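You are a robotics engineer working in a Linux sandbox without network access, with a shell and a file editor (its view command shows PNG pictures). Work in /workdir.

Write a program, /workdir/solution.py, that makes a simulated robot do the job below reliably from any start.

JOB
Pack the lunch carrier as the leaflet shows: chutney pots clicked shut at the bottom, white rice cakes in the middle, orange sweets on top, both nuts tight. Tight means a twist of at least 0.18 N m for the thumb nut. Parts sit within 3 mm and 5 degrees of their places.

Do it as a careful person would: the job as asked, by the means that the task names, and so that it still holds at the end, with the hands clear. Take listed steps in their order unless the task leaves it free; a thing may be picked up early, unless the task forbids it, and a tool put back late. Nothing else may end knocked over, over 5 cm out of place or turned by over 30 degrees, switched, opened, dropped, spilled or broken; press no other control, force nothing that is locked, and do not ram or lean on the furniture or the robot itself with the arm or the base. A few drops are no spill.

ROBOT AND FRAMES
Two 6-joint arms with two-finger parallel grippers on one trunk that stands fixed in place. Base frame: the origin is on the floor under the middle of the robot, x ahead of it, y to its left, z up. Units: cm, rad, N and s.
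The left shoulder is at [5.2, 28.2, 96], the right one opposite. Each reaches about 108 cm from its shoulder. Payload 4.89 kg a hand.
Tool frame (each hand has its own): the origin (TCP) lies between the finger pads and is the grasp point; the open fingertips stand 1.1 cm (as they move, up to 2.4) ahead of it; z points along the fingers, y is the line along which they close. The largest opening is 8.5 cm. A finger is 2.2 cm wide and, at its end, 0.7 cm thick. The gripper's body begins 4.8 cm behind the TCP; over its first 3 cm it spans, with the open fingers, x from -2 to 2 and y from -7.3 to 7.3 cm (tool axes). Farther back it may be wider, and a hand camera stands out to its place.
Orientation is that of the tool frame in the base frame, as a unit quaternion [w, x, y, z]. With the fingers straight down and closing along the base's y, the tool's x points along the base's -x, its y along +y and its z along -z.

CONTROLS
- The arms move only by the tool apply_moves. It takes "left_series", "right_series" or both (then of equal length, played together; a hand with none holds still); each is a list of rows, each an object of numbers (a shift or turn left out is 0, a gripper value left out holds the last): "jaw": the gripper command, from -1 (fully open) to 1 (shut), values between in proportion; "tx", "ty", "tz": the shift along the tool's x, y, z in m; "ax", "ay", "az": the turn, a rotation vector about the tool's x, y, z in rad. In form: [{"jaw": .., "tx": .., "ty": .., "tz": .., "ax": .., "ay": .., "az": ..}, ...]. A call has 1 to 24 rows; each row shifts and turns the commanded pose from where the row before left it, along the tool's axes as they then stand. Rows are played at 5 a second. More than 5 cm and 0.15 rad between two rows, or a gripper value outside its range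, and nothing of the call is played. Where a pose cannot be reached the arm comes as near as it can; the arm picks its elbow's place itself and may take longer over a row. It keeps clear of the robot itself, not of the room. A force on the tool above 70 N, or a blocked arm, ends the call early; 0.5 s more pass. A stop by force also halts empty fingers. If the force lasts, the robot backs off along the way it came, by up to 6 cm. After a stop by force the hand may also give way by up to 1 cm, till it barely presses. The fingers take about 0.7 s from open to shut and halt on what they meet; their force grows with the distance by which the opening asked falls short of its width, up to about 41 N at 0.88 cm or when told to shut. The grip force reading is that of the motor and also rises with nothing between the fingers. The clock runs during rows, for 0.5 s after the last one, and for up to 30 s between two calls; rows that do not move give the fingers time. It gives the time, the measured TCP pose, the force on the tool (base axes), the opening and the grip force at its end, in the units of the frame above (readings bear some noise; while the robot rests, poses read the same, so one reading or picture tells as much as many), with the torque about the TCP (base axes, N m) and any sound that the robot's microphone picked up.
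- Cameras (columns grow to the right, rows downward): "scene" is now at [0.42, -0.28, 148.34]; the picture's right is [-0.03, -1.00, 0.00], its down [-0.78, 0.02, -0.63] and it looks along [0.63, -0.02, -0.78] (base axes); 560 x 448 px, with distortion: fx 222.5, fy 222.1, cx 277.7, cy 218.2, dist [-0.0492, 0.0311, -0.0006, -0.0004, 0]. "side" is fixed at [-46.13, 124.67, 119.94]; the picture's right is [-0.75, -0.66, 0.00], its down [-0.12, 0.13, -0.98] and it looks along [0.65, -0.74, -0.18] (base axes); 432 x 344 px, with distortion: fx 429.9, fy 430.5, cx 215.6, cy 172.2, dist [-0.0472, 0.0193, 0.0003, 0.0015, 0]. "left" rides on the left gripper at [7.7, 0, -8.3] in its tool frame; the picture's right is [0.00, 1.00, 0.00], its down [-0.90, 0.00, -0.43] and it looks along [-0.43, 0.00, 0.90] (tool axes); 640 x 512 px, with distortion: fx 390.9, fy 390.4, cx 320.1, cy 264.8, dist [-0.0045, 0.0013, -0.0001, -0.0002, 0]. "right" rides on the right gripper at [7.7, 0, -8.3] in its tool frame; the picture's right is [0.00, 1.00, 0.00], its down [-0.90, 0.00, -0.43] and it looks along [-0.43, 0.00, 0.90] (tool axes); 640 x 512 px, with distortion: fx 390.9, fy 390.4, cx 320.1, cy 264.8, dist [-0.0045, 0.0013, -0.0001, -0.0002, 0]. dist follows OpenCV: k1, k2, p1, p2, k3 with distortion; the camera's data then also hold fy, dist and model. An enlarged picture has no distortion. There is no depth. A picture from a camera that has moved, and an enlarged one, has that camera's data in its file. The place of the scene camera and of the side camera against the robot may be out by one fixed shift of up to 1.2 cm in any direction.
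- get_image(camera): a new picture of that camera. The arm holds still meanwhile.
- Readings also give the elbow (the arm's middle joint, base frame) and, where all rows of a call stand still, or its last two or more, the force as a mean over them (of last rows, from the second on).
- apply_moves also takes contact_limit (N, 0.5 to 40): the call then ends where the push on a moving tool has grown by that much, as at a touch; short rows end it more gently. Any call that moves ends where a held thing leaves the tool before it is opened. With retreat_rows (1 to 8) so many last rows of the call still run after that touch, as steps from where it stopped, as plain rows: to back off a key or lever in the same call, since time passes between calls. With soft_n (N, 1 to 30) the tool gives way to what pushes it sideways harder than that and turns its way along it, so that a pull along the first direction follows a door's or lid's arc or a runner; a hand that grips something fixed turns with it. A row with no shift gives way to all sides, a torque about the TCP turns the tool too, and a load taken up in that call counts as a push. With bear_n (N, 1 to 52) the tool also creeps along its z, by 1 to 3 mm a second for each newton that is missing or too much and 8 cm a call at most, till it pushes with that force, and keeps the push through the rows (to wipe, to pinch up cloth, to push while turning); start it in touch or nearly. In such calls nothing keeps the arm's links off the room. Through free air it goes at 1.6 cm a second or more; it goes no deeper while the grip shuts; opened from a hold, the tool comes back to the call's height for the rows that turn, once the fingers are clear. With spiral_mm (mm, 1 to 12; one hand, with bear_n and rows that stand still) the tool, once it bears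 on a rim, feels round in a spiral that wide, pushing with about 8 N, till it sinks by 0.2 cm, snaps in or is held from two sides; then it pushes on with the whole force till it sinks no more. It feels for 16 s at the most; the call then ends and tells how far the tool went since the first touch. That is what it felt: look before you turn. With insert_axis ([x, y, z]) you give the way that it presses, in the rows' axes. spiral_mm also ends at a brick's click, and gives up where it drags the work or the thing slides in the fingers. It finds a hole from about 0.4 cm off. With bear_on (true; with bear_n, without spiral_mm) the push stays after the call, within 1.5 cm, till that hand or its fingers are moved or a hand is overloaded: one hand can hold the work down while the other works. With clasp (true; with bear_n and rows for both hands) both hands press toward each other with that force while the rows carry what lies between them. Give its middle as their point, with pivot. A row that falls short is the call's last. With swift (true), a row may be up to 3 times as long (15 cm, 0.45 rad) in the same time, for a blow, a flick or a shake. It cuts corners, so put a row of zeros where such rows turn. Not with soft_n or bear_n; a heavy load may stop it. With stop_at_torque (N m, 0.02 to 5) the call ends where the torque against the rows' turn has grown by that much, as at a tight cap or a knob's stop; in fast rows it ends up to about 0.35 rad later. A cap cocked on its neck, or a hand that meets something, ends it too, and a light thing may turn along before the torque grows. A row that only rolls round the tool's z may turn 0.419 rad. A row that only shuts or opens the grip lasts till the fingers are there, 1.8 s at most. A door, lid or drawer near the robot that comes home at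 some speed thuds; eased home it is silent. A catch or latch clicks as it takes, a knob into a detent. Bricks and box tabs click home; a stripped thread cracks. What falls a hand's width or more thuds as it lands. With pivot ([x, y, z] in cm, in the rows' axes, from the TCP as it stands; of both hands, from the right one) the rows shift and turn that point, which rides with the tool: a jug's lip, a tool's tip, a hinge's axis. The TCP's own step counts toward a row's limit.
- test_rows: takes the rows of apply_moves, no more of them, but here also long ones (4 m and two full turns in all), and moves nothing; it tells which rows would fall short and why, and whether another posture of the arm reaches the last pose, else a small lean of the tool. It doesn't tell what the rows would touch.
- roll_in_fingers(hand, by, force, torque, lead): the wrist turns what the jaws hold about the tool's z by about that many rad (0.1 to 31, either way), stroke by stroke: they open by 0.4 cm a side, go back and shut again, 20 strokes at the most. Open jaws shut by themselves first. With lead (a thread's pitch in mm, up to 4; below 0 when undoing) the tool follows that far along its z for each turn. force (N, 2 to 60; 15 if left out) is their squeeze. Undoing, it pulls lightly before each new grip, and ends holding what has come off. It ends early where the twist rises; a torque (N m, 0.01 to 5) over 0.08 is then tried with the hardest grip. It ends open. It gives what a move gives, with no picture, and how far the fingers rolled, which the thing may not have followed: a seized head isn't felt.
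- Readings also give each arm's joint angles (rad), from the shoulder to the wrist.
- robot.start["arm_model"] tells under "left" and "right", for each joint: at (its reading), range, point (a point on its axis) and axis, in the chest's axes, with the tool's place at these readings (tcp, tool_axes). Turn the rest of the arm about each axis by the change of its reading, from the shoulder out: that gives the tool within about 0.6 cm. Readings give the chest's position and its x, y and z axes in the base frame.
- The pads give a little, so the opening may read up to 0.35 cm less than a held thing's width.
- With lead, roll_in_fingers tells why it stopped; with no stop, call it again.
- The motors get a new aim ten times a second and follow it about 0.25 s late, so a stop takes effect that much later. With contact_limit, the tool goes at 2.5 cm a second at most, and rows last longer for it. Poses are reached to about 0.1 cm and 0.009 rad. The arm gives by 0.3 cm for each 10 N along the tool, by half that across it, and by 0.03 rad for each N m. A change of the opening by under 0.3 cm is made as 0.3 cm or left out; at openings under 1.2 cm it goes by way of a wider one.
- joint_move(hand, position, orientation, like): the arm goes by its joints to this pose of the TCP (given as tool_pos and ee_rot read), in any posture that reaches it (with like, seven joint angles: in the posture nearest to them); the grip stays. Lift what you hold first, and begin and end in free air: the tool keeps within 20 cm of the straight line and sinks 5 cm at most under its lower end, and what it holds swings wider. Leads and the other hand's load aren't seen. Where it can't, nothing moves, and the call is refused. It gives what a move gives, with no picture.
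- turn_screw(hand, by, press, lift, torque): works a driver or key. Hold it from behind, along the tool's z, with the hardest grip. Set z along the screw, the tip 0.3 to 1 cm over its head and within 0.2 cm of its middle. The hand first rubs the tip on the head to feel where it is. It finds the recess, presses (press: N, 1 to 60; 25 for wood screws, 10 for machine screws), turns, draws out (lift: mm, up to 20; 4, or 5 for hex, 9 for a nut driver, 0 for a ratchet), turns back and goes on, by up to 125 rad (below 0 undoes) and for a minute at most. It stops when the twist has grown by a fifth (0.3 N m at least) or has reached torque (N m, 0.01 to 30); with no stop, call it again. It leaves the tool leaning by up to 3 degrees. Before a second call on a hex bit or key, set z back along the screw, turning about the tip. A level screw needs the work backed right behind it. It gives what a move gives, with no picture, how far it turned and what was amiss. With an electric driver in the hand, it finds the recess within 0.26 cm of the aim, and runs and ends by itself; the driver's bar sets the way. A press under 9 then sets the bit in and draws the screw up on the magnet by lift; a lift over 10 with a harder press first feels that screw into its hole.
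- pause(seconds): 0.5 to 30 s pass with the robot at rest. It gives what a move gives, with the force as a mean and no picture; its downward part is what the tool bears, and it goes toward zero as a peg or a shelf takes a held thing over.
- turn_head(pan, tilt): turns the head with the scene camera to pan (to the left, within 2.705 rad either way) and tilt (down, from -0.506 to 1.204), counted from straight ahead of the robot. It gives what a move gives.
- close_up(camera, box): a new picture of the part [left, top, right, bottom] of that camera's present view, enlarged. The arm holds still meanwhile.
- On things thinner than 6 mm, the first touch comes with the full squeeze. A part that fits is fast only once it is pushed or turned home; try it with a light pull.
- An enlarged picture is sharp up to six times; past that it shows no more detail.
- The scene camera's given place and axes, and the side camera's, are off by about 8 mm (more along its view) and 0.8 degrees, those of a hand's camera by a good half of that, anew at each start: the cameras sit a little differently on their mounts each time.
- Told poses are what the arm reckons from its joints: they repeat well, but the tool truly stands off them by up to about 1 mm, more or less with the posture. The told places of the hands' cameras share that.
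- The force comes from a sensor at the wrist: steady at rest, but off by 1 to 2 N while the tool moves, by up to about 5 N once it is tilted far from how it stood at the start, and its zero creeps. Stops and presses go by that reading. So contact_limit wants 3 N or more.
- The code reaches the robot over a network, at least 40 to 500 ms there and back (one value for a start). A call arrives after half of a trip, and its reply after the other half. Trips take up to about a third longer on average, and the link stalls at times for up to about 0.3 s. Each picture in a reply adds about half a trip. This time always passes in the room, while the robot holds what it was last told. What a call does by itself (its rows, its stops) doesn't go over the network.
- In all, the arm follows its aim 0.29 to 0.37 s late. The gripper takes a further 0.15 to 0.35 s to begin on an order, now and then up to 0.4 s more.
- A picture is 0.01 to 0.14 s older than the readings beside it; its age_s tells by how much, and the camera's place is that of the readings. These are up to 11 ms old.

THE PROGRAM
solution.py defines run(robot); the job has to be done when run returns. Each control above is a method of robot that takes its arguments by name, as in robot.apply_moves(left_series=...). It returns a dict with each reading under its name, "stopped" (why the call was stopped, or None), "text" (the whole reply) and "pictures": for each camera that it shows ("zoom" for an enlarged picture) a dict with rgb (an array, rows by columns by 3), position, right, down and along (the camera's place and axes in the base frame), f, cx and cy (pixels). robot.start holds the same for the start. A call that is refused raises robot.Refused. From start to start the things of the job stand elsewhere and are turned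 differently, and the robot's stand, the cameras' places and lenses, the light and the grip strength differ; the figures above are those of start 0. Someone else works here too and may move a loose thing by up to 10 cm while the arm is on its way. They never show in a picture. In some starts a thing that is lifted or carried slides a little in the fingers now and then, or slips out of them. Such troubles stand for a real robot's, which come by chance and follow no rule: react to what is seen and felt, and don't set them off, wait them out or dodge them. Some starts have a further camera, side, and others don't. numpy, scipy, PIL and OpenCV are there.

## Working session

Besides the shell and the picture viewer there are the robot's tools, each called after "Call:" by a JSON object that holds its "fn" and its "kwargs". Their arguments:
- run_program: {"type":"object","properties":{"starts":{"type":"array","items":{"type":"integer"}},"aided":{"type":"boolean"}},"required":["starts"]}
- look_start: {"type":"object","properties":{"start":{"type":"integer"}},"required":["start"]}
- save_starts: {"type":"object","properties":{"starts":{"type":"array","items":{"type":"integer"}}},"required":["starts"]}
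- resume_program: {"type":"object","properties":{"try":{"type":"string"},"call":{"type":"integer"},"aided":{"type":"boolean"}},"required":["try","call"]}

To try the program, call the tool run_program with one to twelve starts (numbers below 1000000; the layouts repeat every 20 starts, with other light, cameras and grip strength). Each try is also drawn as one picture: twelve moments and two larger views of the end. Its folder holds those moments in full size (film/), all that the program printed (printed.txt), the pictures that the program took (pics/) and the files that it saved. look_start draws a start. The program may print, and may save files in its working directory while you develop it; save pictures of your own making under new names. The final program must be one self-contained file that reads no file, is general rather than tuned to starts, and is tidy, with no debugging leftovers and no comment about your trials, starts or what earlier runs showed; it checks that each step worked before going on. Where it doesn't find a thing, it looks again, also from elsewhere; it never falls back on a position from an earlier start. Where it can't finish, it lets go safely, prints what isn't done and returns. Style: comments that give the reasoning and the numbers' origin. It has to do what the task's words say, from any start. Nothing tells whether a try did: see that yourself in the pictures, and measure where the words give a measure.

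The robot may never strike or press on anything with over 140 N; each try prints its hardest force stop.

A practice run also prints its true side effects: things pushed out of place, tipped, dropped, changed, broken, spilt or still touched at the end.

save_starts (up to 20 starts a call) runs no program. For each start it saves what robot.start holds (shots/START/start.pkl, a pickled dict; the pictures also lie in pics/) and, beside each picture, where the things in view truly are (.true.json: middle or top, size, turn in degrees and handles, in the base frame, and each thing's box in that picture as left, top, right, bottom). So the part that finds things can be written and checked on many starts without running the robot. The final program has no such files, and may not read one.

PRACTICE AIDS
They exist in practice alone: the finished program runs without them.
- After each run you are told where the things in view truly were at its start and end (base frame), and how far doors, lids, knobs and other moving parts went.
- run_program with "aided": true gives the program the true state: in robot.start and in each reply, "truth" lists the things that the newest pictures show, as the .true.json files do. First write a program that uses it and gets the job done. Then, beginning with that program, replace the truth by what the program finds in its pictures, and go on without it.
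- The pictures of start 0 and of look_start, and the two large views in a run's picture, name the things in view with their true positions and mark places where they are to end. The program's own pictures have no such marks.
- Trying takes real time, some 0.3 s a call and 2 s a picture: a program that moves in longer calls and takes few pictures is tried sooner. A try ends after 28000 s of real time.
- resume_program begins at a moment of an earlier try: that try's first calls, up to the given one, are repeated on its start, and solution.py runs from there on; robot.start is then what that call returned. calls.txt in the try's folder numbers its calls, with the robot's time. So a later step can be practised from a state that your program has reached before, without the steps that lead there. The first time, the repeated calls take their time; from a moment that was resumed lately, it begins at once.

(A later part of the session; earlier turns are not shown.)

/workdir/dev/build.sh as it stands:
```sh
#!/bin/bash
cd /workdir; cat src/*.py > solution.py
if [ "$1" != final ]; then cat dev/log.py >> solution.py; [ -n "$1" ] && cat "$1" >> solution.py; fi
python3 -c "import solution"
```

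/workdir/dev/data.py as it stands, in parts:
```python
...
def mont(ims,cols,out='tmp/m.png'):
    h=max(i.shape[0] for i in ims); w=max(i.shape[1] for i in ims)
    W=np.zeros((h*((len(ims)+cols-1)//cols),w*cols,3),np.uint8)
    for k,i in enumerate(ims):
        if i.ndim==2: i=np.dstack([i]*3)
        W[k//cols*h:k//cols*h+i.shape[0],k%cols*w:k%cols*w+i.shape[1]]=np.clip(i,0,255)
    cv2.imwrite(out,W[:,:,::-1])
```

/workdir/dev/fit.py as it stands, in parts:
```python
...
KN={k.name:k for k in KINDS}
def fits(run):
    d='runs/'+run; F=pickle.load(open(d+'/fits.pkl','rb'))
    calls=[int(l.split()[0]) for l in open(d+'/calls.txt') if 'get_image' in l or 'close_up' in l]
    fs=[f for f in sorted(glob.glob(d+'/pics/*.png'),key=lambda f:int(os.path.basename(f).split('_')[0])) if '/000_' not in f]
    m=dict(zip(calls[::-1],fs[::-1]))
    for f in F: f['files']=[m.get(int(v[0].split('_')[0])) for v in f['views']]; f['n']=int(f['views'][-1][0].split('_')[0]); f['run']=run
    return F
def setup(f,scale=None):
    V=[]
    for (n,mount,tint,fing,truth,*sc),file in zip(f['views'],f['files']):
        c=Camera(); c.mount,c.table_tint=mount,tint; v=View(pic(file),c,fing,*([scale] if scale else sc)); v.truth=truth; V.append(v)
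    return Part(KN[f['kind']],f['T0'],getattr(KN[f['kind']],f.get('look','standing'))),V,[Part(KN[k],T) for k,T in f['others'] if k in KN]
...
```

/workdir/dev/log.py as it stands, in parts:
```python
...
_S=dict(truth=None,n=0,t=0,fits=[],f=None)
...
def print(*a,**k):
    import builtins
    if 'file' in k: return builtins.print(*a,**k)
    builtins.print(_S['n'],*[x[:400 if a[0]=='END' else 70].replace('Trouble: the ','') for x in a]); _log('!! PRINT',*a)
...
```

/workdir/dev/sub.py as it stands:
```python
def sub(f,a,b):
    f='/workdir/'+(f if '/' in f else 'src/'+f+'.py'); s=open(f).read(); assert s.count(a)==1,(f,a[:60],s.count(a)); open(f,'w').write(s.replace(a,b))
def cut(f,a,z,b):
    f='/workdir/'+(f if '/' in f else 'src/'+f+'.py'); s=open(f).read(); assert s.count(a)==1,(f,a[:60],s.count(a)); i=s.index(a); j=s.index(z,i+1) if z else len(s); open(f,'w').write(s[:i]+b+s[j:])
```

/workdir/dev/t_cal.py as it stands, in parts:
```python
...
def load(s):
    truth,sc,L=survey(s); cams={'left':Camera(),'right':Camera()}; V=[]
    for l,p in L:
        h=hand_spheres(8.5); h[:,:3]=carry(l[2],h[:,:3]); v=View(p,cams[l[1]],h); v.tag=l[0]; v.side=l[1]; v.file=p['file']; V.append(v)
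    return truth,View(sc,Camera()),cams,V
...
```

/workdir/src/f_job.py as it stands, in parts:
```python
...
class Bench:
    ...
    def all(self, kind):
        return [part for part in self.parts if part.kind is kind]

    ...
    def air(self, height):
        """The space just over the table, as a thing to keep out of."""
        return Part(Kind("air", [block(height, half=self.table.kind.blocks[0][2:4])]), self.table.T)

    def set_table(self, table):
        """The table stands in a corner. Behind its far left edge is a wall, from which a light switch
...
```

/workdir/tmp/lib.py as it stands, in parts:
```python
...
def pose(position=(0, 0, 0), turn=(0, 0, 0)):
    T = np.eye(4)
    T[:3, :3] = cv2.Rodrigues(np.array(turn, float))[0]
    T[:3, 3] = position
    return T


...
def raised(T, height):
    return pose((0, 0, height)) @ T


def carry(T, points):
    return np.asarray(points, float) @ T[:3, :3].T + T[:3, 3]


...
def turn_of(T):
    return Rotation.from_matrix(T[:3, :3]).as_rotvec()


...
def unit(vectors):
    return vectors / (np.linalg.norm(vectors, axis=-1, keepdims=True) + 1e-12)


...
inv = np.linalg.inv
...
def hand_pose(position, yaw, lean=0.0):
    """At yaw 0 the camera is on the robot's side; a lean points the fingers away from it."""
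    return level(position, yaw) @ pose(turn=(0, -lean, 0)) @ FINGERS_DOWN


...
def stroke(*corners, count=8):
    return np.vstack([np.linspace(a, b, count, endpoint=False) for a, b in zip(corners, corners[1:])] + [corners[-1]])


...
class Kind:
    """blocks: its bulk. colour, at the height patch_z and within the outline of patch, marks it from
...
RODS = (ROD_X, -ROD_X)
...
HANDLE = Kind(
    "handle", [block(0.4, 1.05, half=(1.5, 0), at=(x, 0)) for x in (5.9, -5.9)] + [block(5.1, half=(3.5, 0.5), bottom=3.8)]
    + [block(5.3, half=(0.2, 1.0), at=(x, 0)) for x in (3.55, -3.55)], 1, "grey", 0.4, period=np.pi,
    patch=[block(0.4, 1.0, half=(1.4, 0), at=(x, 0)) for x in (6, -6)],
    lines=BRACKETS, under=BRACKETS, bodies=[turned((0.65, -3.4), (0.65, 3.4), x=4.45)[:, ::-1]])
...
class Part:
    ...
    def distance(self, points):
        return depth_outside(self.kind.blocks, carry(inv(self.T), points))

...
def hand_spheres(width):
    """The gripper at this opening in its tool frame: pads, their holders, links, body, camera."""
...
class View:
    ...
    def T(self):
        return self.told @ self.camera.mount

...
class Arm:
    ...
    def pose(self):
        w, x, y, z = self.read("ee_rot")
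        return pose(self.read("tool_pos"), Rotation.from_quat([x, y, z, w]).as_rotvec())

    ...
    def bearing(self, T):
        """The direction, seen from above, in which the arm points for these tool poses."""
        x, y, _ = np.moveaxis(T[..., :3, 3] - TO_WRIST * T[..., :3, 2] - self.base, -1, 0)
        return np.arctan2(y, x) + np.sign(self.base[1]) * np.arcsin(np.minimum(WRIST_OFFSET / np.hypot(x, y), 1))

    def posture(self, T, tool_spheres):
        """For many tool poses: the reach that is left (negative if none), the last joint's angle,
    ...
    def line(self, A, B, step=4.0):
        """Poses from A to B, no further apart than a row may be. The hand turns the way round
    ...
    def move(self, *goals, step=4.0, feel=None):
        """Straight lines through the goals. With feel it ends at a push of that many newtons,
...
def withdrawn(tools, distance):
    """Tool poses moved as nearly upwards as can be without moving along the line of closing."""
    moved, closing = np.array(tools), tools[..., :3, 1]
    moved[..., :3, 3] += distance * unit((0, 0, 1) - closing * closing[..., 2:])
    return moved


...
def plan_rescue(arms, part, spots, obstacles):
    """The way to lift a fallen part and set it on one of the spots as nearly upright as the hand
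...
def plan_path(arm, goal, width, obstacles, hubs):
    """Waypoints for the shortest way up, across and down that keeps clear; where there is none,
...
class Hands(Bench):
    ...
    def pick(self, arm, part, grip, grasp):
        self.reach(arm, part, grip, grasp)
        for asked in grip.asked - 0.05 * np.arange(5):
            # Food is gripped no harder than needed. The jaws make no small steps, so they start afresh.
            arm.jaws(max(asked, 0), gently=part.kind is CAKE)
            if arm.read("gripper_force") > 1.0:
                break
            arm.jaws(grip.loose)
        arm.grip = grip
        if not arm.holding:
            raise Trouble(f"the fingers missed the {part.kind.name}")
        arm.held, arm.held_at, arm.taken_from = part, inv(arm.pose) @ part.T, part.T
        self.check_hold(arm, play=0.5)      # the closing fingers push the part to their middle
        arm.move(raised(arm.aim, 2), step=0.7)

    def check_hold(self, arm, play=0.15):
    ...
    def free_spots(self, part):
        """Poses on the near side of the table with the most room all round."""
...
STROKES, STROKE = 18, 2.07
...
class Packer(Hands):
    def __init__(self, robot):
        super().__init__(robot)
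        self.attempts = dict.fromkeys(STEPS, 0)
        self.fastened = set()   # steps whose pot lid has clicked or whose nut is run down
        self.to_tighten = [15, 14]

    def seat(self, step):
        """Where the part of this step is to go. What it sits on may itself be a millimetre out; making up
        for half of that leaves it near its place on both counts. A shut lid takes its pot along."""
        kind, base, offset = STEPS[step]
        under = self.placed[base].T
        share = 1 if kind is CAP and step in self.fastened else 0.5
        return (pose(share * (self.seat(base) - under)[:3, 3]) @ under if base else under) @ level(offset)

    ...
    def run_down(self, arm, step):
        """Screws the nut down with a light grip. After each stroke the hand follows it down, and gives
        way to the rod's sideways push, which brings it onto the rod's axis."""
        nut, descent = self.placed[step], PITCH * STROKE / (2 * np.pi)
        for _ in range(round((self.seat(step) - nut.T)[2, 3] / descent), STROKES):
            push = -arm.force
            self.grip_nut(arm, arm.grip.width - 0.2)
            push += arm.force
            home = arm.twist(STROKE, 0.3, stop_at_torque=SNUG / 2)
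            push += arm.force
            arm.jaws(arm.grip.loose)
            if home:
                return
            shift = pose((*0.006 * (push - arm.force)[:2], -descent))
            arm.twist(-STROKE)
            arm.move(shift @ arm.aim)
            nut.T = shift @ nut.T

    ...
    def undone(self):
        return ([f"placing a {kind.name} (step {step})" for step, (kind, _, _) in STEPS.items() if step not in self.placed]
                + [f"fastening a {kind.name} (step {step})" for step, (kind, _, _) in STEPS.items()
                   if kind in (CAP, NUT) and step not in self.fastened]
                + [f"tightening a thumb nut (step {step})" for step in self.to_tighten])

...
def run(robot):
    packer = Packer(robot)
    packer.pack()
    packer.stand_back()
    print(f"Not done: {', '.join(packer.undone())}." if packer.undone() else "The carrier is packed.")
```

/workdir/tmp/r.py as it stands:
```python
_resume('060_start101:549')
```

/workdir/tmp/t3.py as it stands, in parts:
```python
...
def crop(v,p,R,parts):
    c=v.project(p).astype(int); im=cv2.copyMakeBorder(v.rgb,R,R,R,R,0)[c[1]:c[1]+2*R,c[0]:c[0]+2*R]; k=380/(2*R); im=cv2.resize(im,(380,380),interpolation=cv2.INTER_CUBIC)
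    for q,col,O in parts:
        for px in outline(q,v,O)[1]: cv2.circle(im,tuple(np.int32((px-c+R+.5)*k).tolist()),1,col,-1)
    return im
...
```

```bash
cd /workdir && awk '$1<=850' runs/061_start101/log.txt | grep "views 4\|plan handle\|apply.*g [23][0-9]\|TROUBLE\|left the\|PUT\|SET_\|follow_c\|check_hold handle" | sed 's/  */ /g; s/near.*views 4//; s/the force on the tool.*/TOUCH/; s/the held thing.*/LEFT/; s/.contact_limit.: //' | cut -c1-130; grep "turns" runs/061_start101/log.txt | cut -c1-220
```

```text
 570 1017.3 fit follow_carrier carrier lid q 0.95 moved [ 0.03 -0.01 0.02] [ 0. 0. -0.1] 
 579 1051.7 search handle[60.6 -9.6 75.1]t91  score 0.51 q 0.85 8s
 579 1051.7 rescue plan handle[60.6 -9.6 75.1]t91 cost 17.36 left width 1.3 hand 51 -> 65 goal [49.13 -0.13 77.31] t31 0.9s
 589 1081.9 apply l [62.58, -5.78, 76.79] F [-1.8, -1.7, 2.2] Mz 0.26 w 1.39 g 31.6 
 595 1094.7 apply l {4} [49.78, -0.31, 82.27] F [-2.0, -1.5, -1.1] Mz 0.06 w 1.39 g 32.1 
 596 1096.6 apply l {3} [49.76, -0.39, 82.07] F [-2.0, -0.8, -0.1] Mz -0.03 w 1.39 g 32.1 TOUCH
 607 1116.7 search handle[44.1 7.9 75. ]t89  score 0.47 q 0.82 8s
 609 1127.7 fit follow_carrier carrier lid q 0.98 moved [ 0. 0.03 -0.04] [ 0. 0. -0.] 
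 609 1127.7 rescue plan handle[44.1 7.9 75. ]t89 cost 2.42 right width 7.8 hand 50 -> 40 goal [49.13 -0.13 74.01] t0 0.7s
 617 1146.8 apply r [46.67, 9.61, 76.02] F [0.0, 1.3, 5.1] Mz 0.1 w 7.4 g 31.7 
 619 1151.0 apply r [47.67, 3.83, 84.62] F [0.1, 0.2, -0.1] Mz 0.01 w 1.84 g 1.6 LEFT
 619 1151.0 !! TROUBLE in rescue the handle has slipped out
 642 1205.3 fit follow_carrier carrier lid q 0.94 moved [ 0.03 -0.01 0. ] [ 0. 0. -0.] 
 652 1244.9 search handle[46.4 3.3 75.1]t91  score 0.50 q 0.85 8s
 652 1244.9 rescue plan handle[46.4 3.3 75.1]t91 cost 2.43 right width 7.8 hand 51 -> 40 goal [49.13 -0.13 74.01] t0 0.8s
 661 1273.2 apply r [48.67, 5.39, 76.07] F [1.4, 3.1, 3.4] Mz 0.02 w 7.4 g 32.0 
 663 1276.4 apply r [48.57, 4.33, 82.65] F [1.4, 1.9, -1.0] Mz 0.05 w 0.15 g 2.2 LEFT
 663 1276.4 !! TROUBLE in rescue the handle has slipped out
 685 1325.7 fit follow_carrier carrier lid q 0.99 moved [-0.03 -0.05 -0.03] [0. 0. 0.] 
 695 1364.7 search handle[45.8 2.3 75.1]t90  score 0.46 q 0.83 8s
 695 1364.7 rescue plan handle[45.8 2.3 75.1]t90 cost 1.69 right width 7.8 hand 51 -> 40 goal [49.13 -0.13 74.01] t0 0.8s
 703 1392.0 apply r [47.92, 4.4, 75.89] F [0.2, 0.6, 5.4] Mz -0.06 w 7.4 g 31.0 
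 705 1397.5 apply r [48.36, -0.66, 82.43] F [-1.3, -2.1, 1.9] Mz 0.15 w 6.21 g 1.6 LEFT
 705 1397.5 !! TROUBLE in rescue the handle has slipped out
 727 1445.5 fit follow_carrier carrier lid q 0.92 moved [ 0.01 -0.01 -0.01] [ 0. 0. -0.] 
 736 1483.1 search handle[63.2 8.2 77.3]t104  score 0.48 q 0.84 9s
 736 1483.1 rescue plan handle[63.2 8.2 77.3]t104 cost 3.18 right width 7.8 hand 57 -> 50 goal [49.13 5.87 74.01] t0 1.1s
 745 1512.7 apply r [60.34, 7.18, 77.42] F [-1.7, -3.8, 1.2] Mz 0.44 w 7.4 g 31.9 
 749 1523.4 apply r {4} [49.88, 6.26, 77.23] F [1.7, 1.4, -1.6] Mz 0.03 w 7.4 g 31.6 
 750 1525.8 apply r {3} [49.88, 6.25, 76.78] F [1.1, 1.6, 0.0] Mz 0.08 w 7.4 g 32.0 TOUCH
 761 1548.7 search handle[49. 5.8 73.9]  score 0.50 q 0.83 8s
 763 1559.9 fit follow_carrier carrier lid q 0.90 moved [-0.19 0.34 0.08] [ 0. 0. -3.6] 
 763 1559.9 PUT 13
 763 1559.9 plan handle [49.02 5.77] cost 0.12 left lean -0 yaw -60 -> -44 [72.02 -3.22 87.61] 0.0s
 770 1572.8 apply l [49.05, 5.79, 79.71] F [-0.4, 0.4, 0.6] Mz -0.02 w 1.36 g 31.7 
 771 1572.8 fit check_hold handle q 0.96 moved [ 0.03 -0.04 0. ] [ 0. 0. -0.1] 
 771 1572.8 fit check_hold handle q 0.98 moved [ 0.02 -0.04 -0.06] [-0. 0.5 -0.1] 
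 774 1579.0 fit check_hold handle q 0.91 moved [-0.01 0.03 -0. ] [0. 0. 0.] 
 774 1579.0 fit check_hold handle q 0.92 moved [-0. 0.01 -0.07] [-0.4 0.1 -0.1] 
 775 1579.0 fit follow_carrier carrier lid q 0.98 moved [ 0.05 -0.03 0.01] [ 0. 0. -0.] 
 779 1584.5 apply l {4} [72.08, -3.25, 95.42] F [-0.7, 0.5, 0.0] Mz 0.0 w 1.36 g 32.0 
 780 1584.5 fit check_hold handle q 0.85 moved [-0.02 -0.01 0. ] [-0. 0. 0.1] 
 780 1584.5 fit check_hold handle q 0.86 moved [-0.02 -0.03 -0.07] [-0.3 0.3 -0.1] 
 784 1589.6 apply l {4} [72.09, -3.27, 94.45] F [0.7, 0.5, -1.2] Mz -0.02 w 1.36 g 32.2 TOUCH
 784 1589.6 !! TROUBLE in put the handle does not go down
 786 1594.2 fit check_hold handle q 0.97 moved [ 0.03 -0.03 0. ] [-0. -0. -0.1] 
 786 1594.2 fit check_hold handle q 0.95 moved [ 0.03 -0.03 -0.06] [-0. 0.4 -0.1] 
 790 1600.9 apply l {4} [49.09, 5.92, 80.23] F [0.1, 1.0, 0.0] Mz -0.02 w 1.36 g 31.7 
 791 1603.4 apply l {3} [49.09, 5.91, 79.71] F [-0.1, 0.5, 0.3] Mz -0.03 w 1.36 g 32.1 TOUCH
 813 1650.6 fit follow_carrier carrier lid q 0.90 moved [-0.11 -0.01 0.14] [0. 0. 0.2] 
 813 1650.6 PUT 13
 813 1650.6 plan handle [49.1 5.91] cost 0.12 left lean -0 yaw -59 -> -44 [71.91 -3.2 87.61] 0.0s
 823 1671.7 apply l [49.07, 5.9, 79.79] F [0.5, 1.0, 1.5] Mz -0.01 w 1.36 g 31.6 
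 824 1671.7 fit check_hold handle q 0.94 moved [-0. -0.05 0. ] [ 0. 0. -0.3] 
 824 1671.7 fit check_hold handle q 0.97 moved [-0.01 -0.06 -0.09] [-0.2 0.6 -0.3] 
 827 1677.8 fit check_hold handle q 0.93 moved [0. 0.01 0. ] [ 0. -0. 0.1] 
 827 1677.8 fit check_hold handle q 0.93 moved [ 0.01 0.01 -0.06] [-0.2 0.2 0.1] 
 828 1677.8 fit follow_carrier carrier lid q 0.98 moved [ 0.11 0.04 -0.01] [ 0. 0. -0.] 
 832 1683.3 apply l {4} [72.11, -3.21, 95.5] F [-0.3, 0.5, 0.0] Mz -0.01 w 1.36 g 31.8 
 833 1683.3 fit check_hold handle q 0.85 moved [-0.02 -0.02 0. ] [0. 0. 0.1] 
 833 1683.3 fit check_hold handle q 0.86 moved [-0.02 -0.03 -0.05] [-0.2 0.2 -0. ] 
 836 1687.5 apply l {4} [72.08, -3.19, 93.85] F [-0.3, 0.6, 1.4] Mz -0.01 w 1.36 g 31.9 
 837 1689.2 apply l {3} [72.08, -3.17, 93.68] F [-0.7, 0.7, 1.3] Mz -0.03 w 1.36 g 31.5 TOUCH
 842 1698.3 PUT 14
 978 1930.1   turns run_down right 3 3 1 1 2 3 3 1 2 3 1 2 3 2 1 3 3 2 other [-2.5, -1.0, 19.2]
1051 2058.1   turns run_down left 3 4 4 4 2! other [-1.5, 1.5, 2.9]
1153 2208.0   turns tighten left 0.01 0.03 0.01 0.02 0.02 0.01 0.01 0.02 0.02 0.02 0.02 0.02 0.03 0.01 0.02 0.02 0.04 0.02 0.03 0.03 0.03 0.03 0.02 0.03 0.02 0.01 0.03 0.04 0.03 0.03 0.04 0.04 0.04 0.04 0.03 0.05 0.03 0.
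1241 2343.2   turns tighten right 0.04 0.03 0.03 0.03 0.03 0.03 0.04 -0.02 0.04 0.02 0.03 0.04 0.04 0.02 0.03 0.03 0.03 0.05 0.04 0.03 0.01 0.03 0.03 0.03 0.04 0.03 0.03 0.04 0.03 0.04 0.04 0.03 0.04 0.05 0.06 0.05 0.06 
```

```bash
cd /workdir && grep "found" runs/061_start101/log.txt | cut -c1-52; cat > tmp/t7.py <<'E'
import sys; sys.path.insert(0,'dev')
from fit import *
for f in fits('061_start101'):
    if f['by']=='search' and f['n']==736:
        p,V,O=setup(f); q=Part(HANDLE,f['T'],HANDLE.fallen)
        for up in np.arange(0,16,1.): print(up,'%.2f'%min(o.distance(carry(raised(q.T,up),HANDLE.bulk)).min() for o in O),end=' | ')
        mont([crop(v,q,12,270,O,dots=False) for v in V],4)
E
OMP_NUM_THREADS=1 python3 tmp/t7.py
```

```text
 568 1003.3   found 17 frame[71.8 -3.5 74. ] leaflet
 640 1191.3   found 17 frame[71.9 -3.5 74. ] leaflet
 683 1311.4   found 17 frame[71.9 -3.4 74. ] leaflet
 725 1431.9   found 17 frame[71.9 -3.5 74. ] leaflet
 811 1635.7   found 18 frame[72.  -3.3 74. ] leaflet
0.0 -0.01 | 1.0 0.48 | 2.0 0.03 | 3.0 0.08 | 4.0 -0.11 | 5.0 0.48 | 6.0 0.17 | 7.0 0.01 | 8.0 -0.19 | 9.0 -0.21 | 10.0 0.48 | 11.0 0.62 | 12.0 1.47 | 13.0 2.42 | 14.0 3.32 | 15.0 4.27 | 
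```

View /workdir/tmp/m.png

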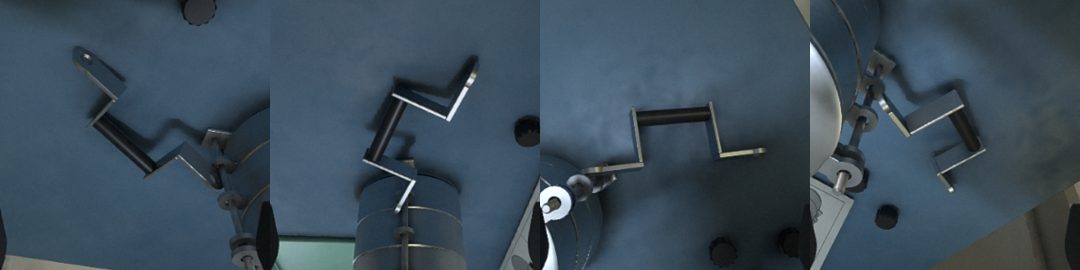

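```bash
cd /workdir && grep -h "turns run_down" runs/0[56]*/log.txt | sed 's/other.*//' | awk '{n=NF-5; h=($NF ~ /!/); print n, h}' | sort -n | uniq -c | tr '\n' ';'; echo; grep -h "turns tighten" runs/0[56]*/log.txt | sed 's/other.*//' | awk '{print NF-5}' | sort -n | tr '\n' ' '
```

```text
      1 5 1;      1 6 0;      1 12 1;     58 18 0;     13 18 1;
8 8 9 9 9 9 9 9 9 9 10 10 10 10 10 10 10 10 10 10 11 11 11 11 11 11 11 11 11 11 11 11 11 11 11 11 12 12 12 12 12 12 12 12 12 12 12 12 12 12 12 12 13 13 13 13 13 13 13 13 14 14 14 14 14 14 14 15 16 17 59 68 
```

```bash
cd /workdir && grep "turns run_down" runs/0[56]*/log.txt | sed 's/other.*//' | awk '{n=NF-5-($1 ~ /:$/); if(n<17) print $0}' | cut -c1-110
cat > tmp/e.py <<'E'
import sys; sys.path.insert(0,'dev')
from sub import *
sub('g_pack','''        arm.move(raised(arm.aim, 2), step=0.7)
''','''        arm.move(pose(self.way_out(part)) @ arm.aim, step=0.7)

    def way_out(self, part):
        """The first move with a part: up, unless it lies beside the carrier and under its eyelets,
        by which it would lift the tins."""
        frame = self.placed[0].T
        overhang = min((self.placed[self.tier].T - frame)[2, 3] + 3, 12)
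        for x in RODS if self.tier and np.linalg.norm((part.middle - frame[:3, 3])[:2]) > 6.2 else ():
            rod = carry(frame, stroke((x, 0, 0), (x, 0, overhang), count=40))
            if 0 < part.distance(rod).min() < 1.15:
                return (*2.5 * unit((part.middle - rod[0])[:2]), 0.7)
        return 0, 0, 2
''')
sub('g_pack','''        for _ in range(round((self.seat(step) - nut.T)[2, 3] / descent), STROKES):''','''        for done in range(round((self.seat(step) - nut.T)[2, 3] / descent), STROKES):''')
sub('g_pack','''            if home:
                return
''','''            if home:
                self.gap = max(self.gap, descent * (STROKES - done))
                return
''')
sub('g_pack','''        self.to_tighten = [15, 14]
''','''        self.to_tighten = [15, 14]
        self.gap = 0.0          # by how much too high a nut has met the handle
''')
sub('g_pack','''    print(f"Not done: {', '.join(packer.undone())}." if packer.undone() else "The carrier is packed.")''','''    undone = packer.undone() + ["seating the tins, as a nut came tight too early"] * (packer.gap > 0.3)
    print(f"Not done: {', '.join(undone)}." if undone else "The carrier is packed.")''')
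E
python3 tmp/e.py; dev/build.sh
cat > tmp/t7.py <<'E'
import sys; sys.path.insert(0,'dev')
from t_wide import *
import types
start=pickle.load(open('shots/0/start.pkl','rb')); n=0
for d in sorted(glob.glob('runs/0[456]*/ck.pkl')):
    for k,c in pickle.load(open(d,'rb')).items():
        b=Packer(types.SimpleNamespace(start=start)); b.parts=[Part(KN[a],T) for a,T in c['parts']]; b.placed={a:b.parts[i] for a,i in c['placed'].items()}
        for p in b.loose:
            n+=1; w=b.way_out(p)
            if w[2]!=2:
                O=[o for o in b.parts if o is not p]; P=[np.multiply(w,t) for t in(.25,.5,.75,1)]+[np.add(w,(0,0,z)) for z in range(1,14,2)]
                print(d[5:17],k,p.kind.name,np.array(w),np.array([min(o.distance(carry(pose(s)@p.T,p.kind.bulk)).min() for o in O) for s in P]))
print(n)
E
OMP_NUM_THREADS=1 python3 tmp/t7.py
```

```text
runs/050_start51/log.txt: 766 1298.6   turns run_down left 5 5 5 3 2 3 
runs/050_start51/log.txt: 866 1473.3   turns run_down left 6 4 2 3 2 2 3 3 2 2 3 2! 
runs/061_start101/log.txt:1051 2058.1   turns run_down left 3 4 4 4 2! 
061_start101 736 handle [-1.73  1.8   0.7 ] [0.44 0.71 1.2  1.78 1.92 1.36 2.07 1.47 1.63 2.53 4.  ]
8242
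```

```bash
cd /workdir && head -2 runs/061_start101/calls.txt; tail -1 runs/061_start101/calls.txt; echo "_resume('061_start101:736')" > tmp/r.py && dev/build.sh tmp/r.py
```

```text
1 1.1 s turn_head
2 1.2 s get_image
1245 2355.2 s apply_moves
```

Call:
{"fn": "resume_program", "kwargs": {"try": "061_start101", "call": 736}}

```text
start 101: the program ran to its end; ended at 4226 s after 987 calls; force stops 1, the hardest at 89 N; side effects: none; picture: runs/062_start101/film.png
truly, at the start (base frame, cm): carrier frame middle [71.9, -3.5, 81.5], turned -41.0 degrees; lunch tin middle [60.6, -15.0, 76.2], turned -41.0 degrees; lunch tin middle [44.8, 0.5, 76.2], turned -52.0 degrees; lunch tin middle [58.7, 11.0, 76.2], turned -52.0 degrees; carrier lid middle [95.3, -20.3, 75.2], turned -39.0 degrees; carrier handle middle [79.2, 3.6, 76.6], turned -52.0 degrees; chutney pot middle [71.4, -25.2, 75.7], turned 106.0 degrees; rice cake middle [75.9, -33.6, 75.6], turned 130.0 degrees; sweet ball middle [84.0, -37.0, 76.0], turned -160.0 degrees; chutney pot middle [79.0, -21.3, 75.7], turned -166.0 degrees; rice cake middle [82.0, -28.5, 75.6], turned 130.0 degrees; sweet ball middle [93.6, -37.7, 75.6], turned 79.0 degrees; pot lid middle [82.1, -13.1, 74.6], turned 151.0 degrees; thumb nut middle [67.7, 20.3, 74.9], turned -21.0 degrees; pot lid middle [89.3, -7.4, 74.6], turned 137.0 degrees; thumb nut middle [70.3, 14.1, 74.9], turned 79.0 degrees
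truly, at the end (base frame, cm): carrier frame middle [71.9, -3.5, 81.5], turned -41.0 degrees; lunch tin middle [71.9, -3.5, 76.8], turned -41.0 degrees; lunch tin middle [71.8, -3.5, 80.9], turned -41.0 degrees; lunch tin middle [71.9, -3.6, 85.0], turned -41.0 degrees; carrier lid middle [71.9, -3.5, 88.0], turned -41.0 degrees; carrier handle middle [53.4, 0.8, 75.1], turned -89.0 degrees; thumb nut middle [67.7, 20.3, 74.9], turned -21.0 degrees; thumb nut middle [70.3, 14.1, 74.9], turned 79.0 degrees; light switch rocker middle [69.6, 48.4, 119.3], turned to 7.0 degrees (shut -7.0, open 7.0)
truly, parts that move: light switch rocker turns from -7 (shut) to 7 (open) degrees: 7 at the start, 7 to 7 on the way, 7 at the end; kettle lid turns from 0 (shut) to 82 (open) degrees: -0 at the start, -0 to -0 on the way, -0 at the end; kettle switch turns from 0 (shut) to 14 (open) degrees: 0 at the start, 0 to 0 on the way, 0 at the end
739 Trouble: out of reach.
784 Trouble: out of reach.
833 Trouble: out of reach.
882 Trouble: out of reach.
932 Trouble: out of reach.
981 Trouble: out of reach.
1029 Trouble: out of reach.
1078 Trouble: out of reach.
1128 Trouble: out of reach.
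1177 Trouble: out of reach.
1227 Trouble: out of reach.
1278 Trouble: out of reach.
1325 Trouble: out of reach.
1374 Trouble: out of reach.
1422 Trouble: out of reach.
1472 Trouble: out of reach.
1520 Trouble: out of reach.
1569 Trouble: out of reach.
1618 Trouble: out of reach.
1667 Trouble: out of reach.
1716 Trouble: out of reach.
1723 Not done: placing a handle (step 13), placing a thumb nut (step 14), p
```

```bash
cd /workdir && awk '$1<=835' runs/062_start101/log.txt | grep -v "get_i\|TAKE_STOCK\|find_rods\|placed 0\|PRINT\|found" | sed 's/  */ /g; s/near.*views//; s/the force on the tool ch.*/TOUCH/; s/.contact_limit.: //' | cut -c1-170 | head -40; grep -h "70 N\|above\|blocked" runs/062_start101/log.txt | cut -c1-200; grep "rescue plan" runs/062_start101/log.txt | sed 's/  */ /g' | cut -c1-110 | head -8
```

```text
 736 0.0 RESCUE handle
 736 0.0 rescue plan handle[63.2 8.2 77.3]t104 cost 2.38 right width 7.8 hand 57 -> 50 goal [49.13 5.87 74.01] t0 1.2s
 737 1470.9 apply r [79.41, -36.75, 111.01] F [-1.8, -2.1, 1.3] Mz -0.02 w 8.52 g 0.0 
 739 1479.0 !! TROUBLE in rescue out of reach
 739 1479.0 EMPTY_HAND
 740 1479.9 apply r [51.44, -5.9, 95.99] F [-2.2, -2.4, 1.8] Mz -0.17 w 8.52 g 0.0 
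 741 1481.6 SURVEY
 762 1531.0 fit confirm handle q 0.13 moved [-0.19 -0.45 0. ] [0. 0. 2.9] 
 762 1531.0 fit follow_carrier carrier lid q 0.95 moved [ 0.02 -0. 0. ] [ 0. 0. -0.1] 
 762 1531.0 search handle[50.6 1.5 75. ]t91  8 score 0.60 q 0.89 16s
 762 1531.0 EXAMINE handle
 772 1569.3 search handle[50.7 1.5 75. ]t90  4 score 0.46 q 0.83 8s
 772 1569.3 examined True handle[50.7 1.5 75. ]t90
 772 1569.3 RESCUE handle
 772 1569.3 rescue plan handle[50.7 1.5 75. ]t90 cost 4.10 right width 7.8 hand 21 -> 65 goal [46.13 5.87 74.1 ] t4 0.8s
 773 1580.1 apply r [41.12, -47.14, 109.96] F [0.1, 0.2, 0.1] Mz 0.02 w 8.52 g 0.1 
 777 1590.9 fit reach handle q 0.89 moved [-0.07 -0.11 -0. ] [-0. 0. -0.] 
 781 1597.4 apply r {5} [53.24, 1.47, 75.65] F [0.4, 0.7, 0.0] Mz 0.06 w 8.52 g 0.0 
 782 1599.4 apply r [53.29, 1.47, 75.82] F [-0.5, 0.2, 5.7] Mz 0.06 w 7.4 g 31.5 
 784 1604.5 !! TROUBLE in rescue out of reach
 784 1604.5 EMPTY_HAND
 789 1615.0 apply r {4} [53.37, 1.44, 76.22] F [0.6, 1.4, 0.0] Mz 0.09 w 7.4 g 31.5 
 790 1617.3 apply r {3} [53.4, 1.43, 75.83] F [0.4, 1.2, 0.9] Mz 0.07 w 7.4 g 31.3 TOUCH
 791 1618.6 apply r [53.4, 1.43, 75.83] F [0.4, 0.8, 0.6] Mz 0.07 w 8.52 g 0.1 
 792 1620.4 SURVEY
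 813 1672.0 fit confirm handle q 0.15 moved [-0.17 -0.36 0. ] [0. 0. 2.] 
 813 1672.0 fit follow_carrier carrier lid q 0.96 moved [ 0.03 -0.01 0.01] [ 0. 0. -0.2] 
 813 1672.0 search handle[50.7 1.4 75. ]t91  8 score 0.38 q 0.81 18s
 813 1672.0 EXAMINE handle
 823 1712.3 search handle[50.7 1.4 75.1]t91  4 score 0.57 q 0.84 8s
 823 1712.3 examined True handle[50.7 1.4 75.1]t91
 823 1712.3 RESCUE handle
 823 1712.3 rescue plan handle[50.7 1.4 75.1]t91 cost 3.88 right width 7.8 hand 21 -> 65 goal [46.13 5.87 74.1 ] t4 0.9s
 824 1723.4 apply r [41.4, -47.24, 110.01] F [-0.1, 0.2, 0.2] Mz 0.01 w 8.52 g 0.2 
 828 1734.2 fit reach handle q 0.86 moved [-0.06 -0.04 0.03] [ 0. 0. -0.] 
 830 1738.4 apply r {5} [53.35, 1.34, 75.75] F [0.4, 0.9, 0.6] Mz 0.04 w 8.52 g 0.1 
 831 1740.4 apply r [53.34, 1.38, 75.84] F [0.4, 0.5, 2.9] Mz 0.04 w 7.4 g 32.1 
 833 1745.5 !! TROUBLE in rescue out of reach
 833 1745.5 EMPTY_HAND
 736 0.0 rescue plan handle[63.2 8.2 77.3]t104 cost 2.38 right width 7.8 hand 57 -> 50 goal [49.13 5.87 74.01]
 772 1569.3 rescue plan handle[50.7 1.5 75. ]t90 cost 4.10 right width 7.8 hand 21 -> 65 goal [46.13 5.87 74.1
 823 1712.3 rescue plan handle[50.7 1.4 75.1]t91 cost 3.88 right width 7.8 hand 21 -> 65 goal [46.13 5.87 74.1
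 870 1846.3 rescue plan handle[50.8 1.3 75. ]t91 cost 4.40 right width 7.8 hand 21 -> 65 goal [46.13 5.87 74.1
 920 1982.6 rescue plan handle[50.9 1.3 75.1]t91 cost 4.06 right width 7.8 hand 22 -> 65 goal [46.13 5.87 74.1
 971 2124.5 rescue plan handle[50.9 1.4 75.1]t90 cost 4.30 right width 7.8 hand 21 -> 65 goal [46.13 5.87 74.1
1019 2258.8 rescue plan handle[50.9 1.3 75.1]t91 cost 4.58 right width 7.8 hand 21 -> 65 goal [46.13 5.87 74.1
1067 2392.7 rescue plan handle[51. 1.2 75.1]t90 cost 4.55 right width 7.8 hand 21 -> 65 goal [46.13 5.87 74.1 
```

```bash
cd /workdir && cat > tmp/t7.py <<'E'
import sys; sys.path.insert(0,'dev')
from t_wide import *
import types
start=pickle.load(open('shots/1/start.pkl','rb'))
print(start['arm_model']['right']['range'])
def bench(run,n):
    c=pickle.load(open(f'runs/{run}/ck.pkl','rb'))[n]; b=Packer(types.SimpleNamespace(start=start)); b.set_table(Part(Kind('table',c['table'][1]),c['table'][0]))
    b.parts=[Part(KN[a],T) for a,T in c['parts']]; b.placed={a:b.parts[i] for a,i in c['placed'].items()}
    for a,(m,t,aim) in zip(b.arms,c['cams']): a.aim=aim
    return b
W=[]
def show(b,arm,goal,w):
    hubs=b.table.T[:3,3]+[(-22,.2*arm.base[1],32),(-18,.65*arm.base[1],32)]
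    way=[arm.aim]+plan_path(arm,goal,w,b.obstacles+[b.air(3.5)],hubs); W.append((arm.side,way))
    P=np.array([T for A,B in zip(way,way[1:]) for T in arm.line(A,B,3)]); sp,roll,mid,rad=arm.posture(P,hand_spheres(w)); be=arm.bearing(P)
    d=(np.linalg.norm(mid[:,:-12,None]-mid[:,None,-6:],axis=3)-rad[:-12,None]-4.6).min((1,2))
    for k in range(0,len(P),3):
        z=P[k,:3,2]; print(P[k,:3,3].round(0),'spare %.0f roll %.2f  z: ahead %.2f left %.2f self %.1f'%(sp[k],roll[k],z@[np.cos(be[k]),np.sin(be[k]),0],z@[-np.sin(be[k]),np.cos(be[k]),0],d[k]))
    print()
if __name__=='__main__':
  for n in(736,772):
    b=bench('062_start101',n); q=b.all(HANDLE)[0]; c,arm,grip,grasp,goal=plan_rescue(b.arms,q,b.free_spots(q),b.obstacles)
    if n==736: show(b,arm,withdrawn(q.T@grasp,5),8.5)
    else: arm.aim=raised(q.T@grasp,2); arm.held,arm.held_at=q,inv(grasp); show(b,arm,raised(goal@grasp,5.5),7.4)
  pickle.dump(W,open('tmp/ways.pkl','wb'))
E
OMP_NUM_THREADS=1 python3 tmp/t7.py; grep -v "as was as\|left the tool" runs/062_start101/log.txt | grep "apply.*the " | cut -c1-200
```

```text
[[-2.96706, 2.96706], [-1.65806, 1.95477], [0.0, 0.0], [0.03491, 2.86234], [-1.15192, 4.76475], [-2.96706, 2.96706], [-3.05433, 3.05433]]
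[ 41. -47. 110.] spare 37 roll -0.54  z: ahead 0.00 left 0.00 self 4.1
[ 43. -40. 107.] spare 42 roll -0.38  z: ahead 0.12 left 0.00 self 4.1
[ 46. -33. 103.] spare 45 roll -0.23  z: ahead 0.24 left -0.03 self 4.1
[ 48. -26. 100.] spare 47 roll -0.10  z: ahead 0.35 left -0.10 self 4.1
[ 50. -19.  96.] spare 48 roll -0.01  z: ahead 0.44 left -0.19 self 4.1
[ 53. -12.  93.] spare 46 roll 0.04  z: ahead 0.52 left -0.27 self 3.9
[55. -5. 89.] spare 42 roll 0.05  z: ahead 0.58 left -0.35 self 3.8
[57.  2. 86.] spare 37 roll 0.03  z: ahead 0.64 left -0.42 self 3.6
[60.  9. 82.] spare 30 roll -0.02  z: ahead 0.70 left -0.46 self 3.5

[53.  2. 80.] spare 21 roll 0.43  z: ahead -0.32 left 0.16 self 4.0
[52.  2. 82.] spare 26 roll 0.60  z: ahead -0.10 left 0.07 self 4.1
[50.  3. 83.] spare 32 roll 0.85  z: ahead 0.17 left -0.20 self 4.1
[48.  5. 83.] spare 34 roll 1.09  z: ahead 0.23 left -0.55 self 3.3
[46.  6. 84.] spare 32 roll 1.36  z: ahead 0.09 left -0.84 self 2.1
[46.  6. 82.] spare 30 roll 1.50  z: ahead 0.03 left -0.91 self 1.7
```

```bash
cd /workdir && cat > tmp/r.py <<'E'
def run(robot):
    import builtins
    _S['f']=open('log.txt','w'); b=Packer(robot); out=[]; rng=np.random.default_rng(int(robot.start['left_tool_pos'][0]*100))
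    for arm in b.arms: arm.move(raised(arm.aim,max(0,106-arm.aim[2,3])),hand_pose((41,1.05*arm.base[1]-3,110),0))
    for arm in b.arms:
        home=arm.aim; arm.move(hand_pose((55,.3*arm.base[1],108),0)); n=0
        while n<260:
            a=rng.uniform(0,7); T=pose((rng.uniform(40,100),rng.uniform(-42,38),rng.uniform(76,95)),np.radians(rng.uniform(35,66))*np.array([np.cos(a),np.sin(a),0]))@hand_pose((0,0,0),rng.uniform(0,2*np.pi))
            P=[arm.aim]+arm.line(arm.aim,T,4)
            if arm.posture(np.array(P),np.zeros((0,4)))[0].min()<1: continue
            P=[P[int(k)] for k in np.linspace(0,len(P)-1,min(len(P),24))]; n+=1
            rows=[dict(zip(("tx","ty","tz","ax","ay","az"),map(float,np.r_[X[:3,3]/100,turn_of(X)]))) for X in (inv(A)@B for A,B in zip(P,P[1:]))]
            try: t=robot.test_rows(**{arm.side+'_series':rows})['text']
            except robot.Refused as e: t='REFUSED '+str(e)
            out.append((arm.side,arm.base,np.array(P),t))
        arm.move(home)
    _pk.dump(out,open('reach.pkl','wb'))
E
dev/build.sh tmp/r.py
```

```text
(no output)
```

Call:
{"fn": "run_program", "kwargs": {"starts": [1], "aided": true}}

```text
start 1: the program ran to its end; ended at 248 s after 526 calls; force stops 0; side effects: none; picture: runs/063_start1/film.png
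truly, at the start (base frame, cm): carrier frame middle [71.9, -3.5, 81.5], turned -41.0 degrees; lunch tin middle [60.6, -15.0, 76.2], turned -41.0 degrees; lunch tin middle [44.8, 0.5, 76.2], turned -52.0 degrees; lunch tin middle [58.7, 11.0, 76.2], turned -52.0 degrees; carrier lid middle [95.3, -20.3, 75.2], turned -39.0 degrees; carrier handle middle [79.2, 3.6, 76.6], turned -52.0 degrees; chutney pot middle [71.4, -25.2, 75.7], turned 106.0 degrees; rice cake middle [75.9, -33.6, 75.6], turned 130.0 degrees; sweet ball middle [84.0, -37.0, 76.0], turned -160.0 degrees; chutney pot middle [79.0, -21.3, 75.7], turned -166.0 degrees; rice cake middle [82.0, -28.5, 75.6], turned 130.0 degrees; sweet ball middle [93.6, -37.7, 75.6], turned 79.0 degrees; pot lid middle [82.1, -13.1, 74.6], turned 151.0 degrees; thumb nut middle [67.7, 20.3, 74.9], turned -21.0 degrees; pot lid middle [89.3, -7.4, 74.6], turned 137.0 degrees; thumb nut middle [70.3, 14.1, 74.9], turned 79.0 degrees
truly, at the end (base frame, cm): carrier frame middle [71.9, -3.5, 81.5], turned -41.0 degrees; lunch tin middle [60.6, -15.0, 76.2], turned -41.0 degrees; lunch tin middle [44.8, 0.5, 76.2], turned -52.0 degrees; lunch tin middle [58.7, 11.0, 76.2], turned -52.0 degrees; carrier lid middle [95.3, -20.3, 75.2], turned -39.0 degrees; carrier handle middle [79.2, 3.6, 76.6], turned -52.0 degrees; chutney pot middle [71.4, -25.2, 75.7], turned 106.0 degrees; rice cake middle [75.9, -33.6, 75.6], turned 130.0 degrees; sweet ball middle [84.0, -37.0, 76.0], turned -160.0 degrees; chutney pot middle [79.0, -21.3, 75.7], turned -166.0 degrees; rice cake middle [82.0, -28.5, 75.6], turned 130.0 degrees; sweet ball middle [93.6, -37.7, 75.6], turned 79.0 degrees; pot lid middle [82.1, -13.1, 74.6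], turned 151.0 degrees; thumb nut middle [67.7, 20.3, 74.9], turned -21.0 degrees; pot lid middle [89.3, -7.4, 74.6], turned 137.0 degrees; thumb nut middle [70.3, 14.1, 74.9], turned 79.0 degrees
```

```bash
cd /workdir && ls && ls src dev tmp | head -100 && wc -l src/*
```

```text
dev
pics
runs
shots
solution.py
src
start0
tmp
dev:
acc.py
base0.py
bench.py
bias.py
both.sh
build.sh
ckl.py
col.py
cr.py
data.py
fake.py
final_051.py
final_056.py
fit.py
grips.py
holds.py
l.sh
land.py
lg.sh
log.py
m.sh
map.py
meas.py
meas2.py
meas3.py
mont.py
mp.py
nuts.py
offs.py
probe.py
replay.py
rz.py
src_040
src_043
src_050
src_058
src_059
ss.py
stats.py
sub.py
t_cal.py
t_car.py
t_det.py
t_rod.py
t_sall.py
t_search.py
t_stock.py
t_wide.py
tr.py
variants.py
walk.py
x_cake.py
x_food.py

src:
a_head.py
b_parts.py
c_vision.py
c_vsearch.py
d_arm.py
e_plan.py
f_job.py
g_pack.py

tmp:
a.txt
all_scene.png
b.txt
cal0.pkl
cal1.pkl
cal10.pkl
cal11.pkl
cal12.pkl
cal13.pkl
cal14.pkl
cal15.pkl
cal16.pkl
cal17.pkl
cal18.pkl
cal19.pkl
cal2.pkl
cal3.pkl
cal4.pkl
cal5.pkl
cal6.pkl
cal7.pkl
cal8.pkl
cal9.pkl
e.py
h.py
lib.py
m.png
m1.png
m2.png
map.png
mount0.npy
noturn.py
p.py
p2.py
   82 src/a_head.py
  186 src/b_parts.py
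  296 src/c_vision.py
  124 src/c_vsearch.py
  165 src/d_arm.py
  199 src/e_plan.py
  306 src/f_job.py
  470 src/g_pack.py
 1828 total
```

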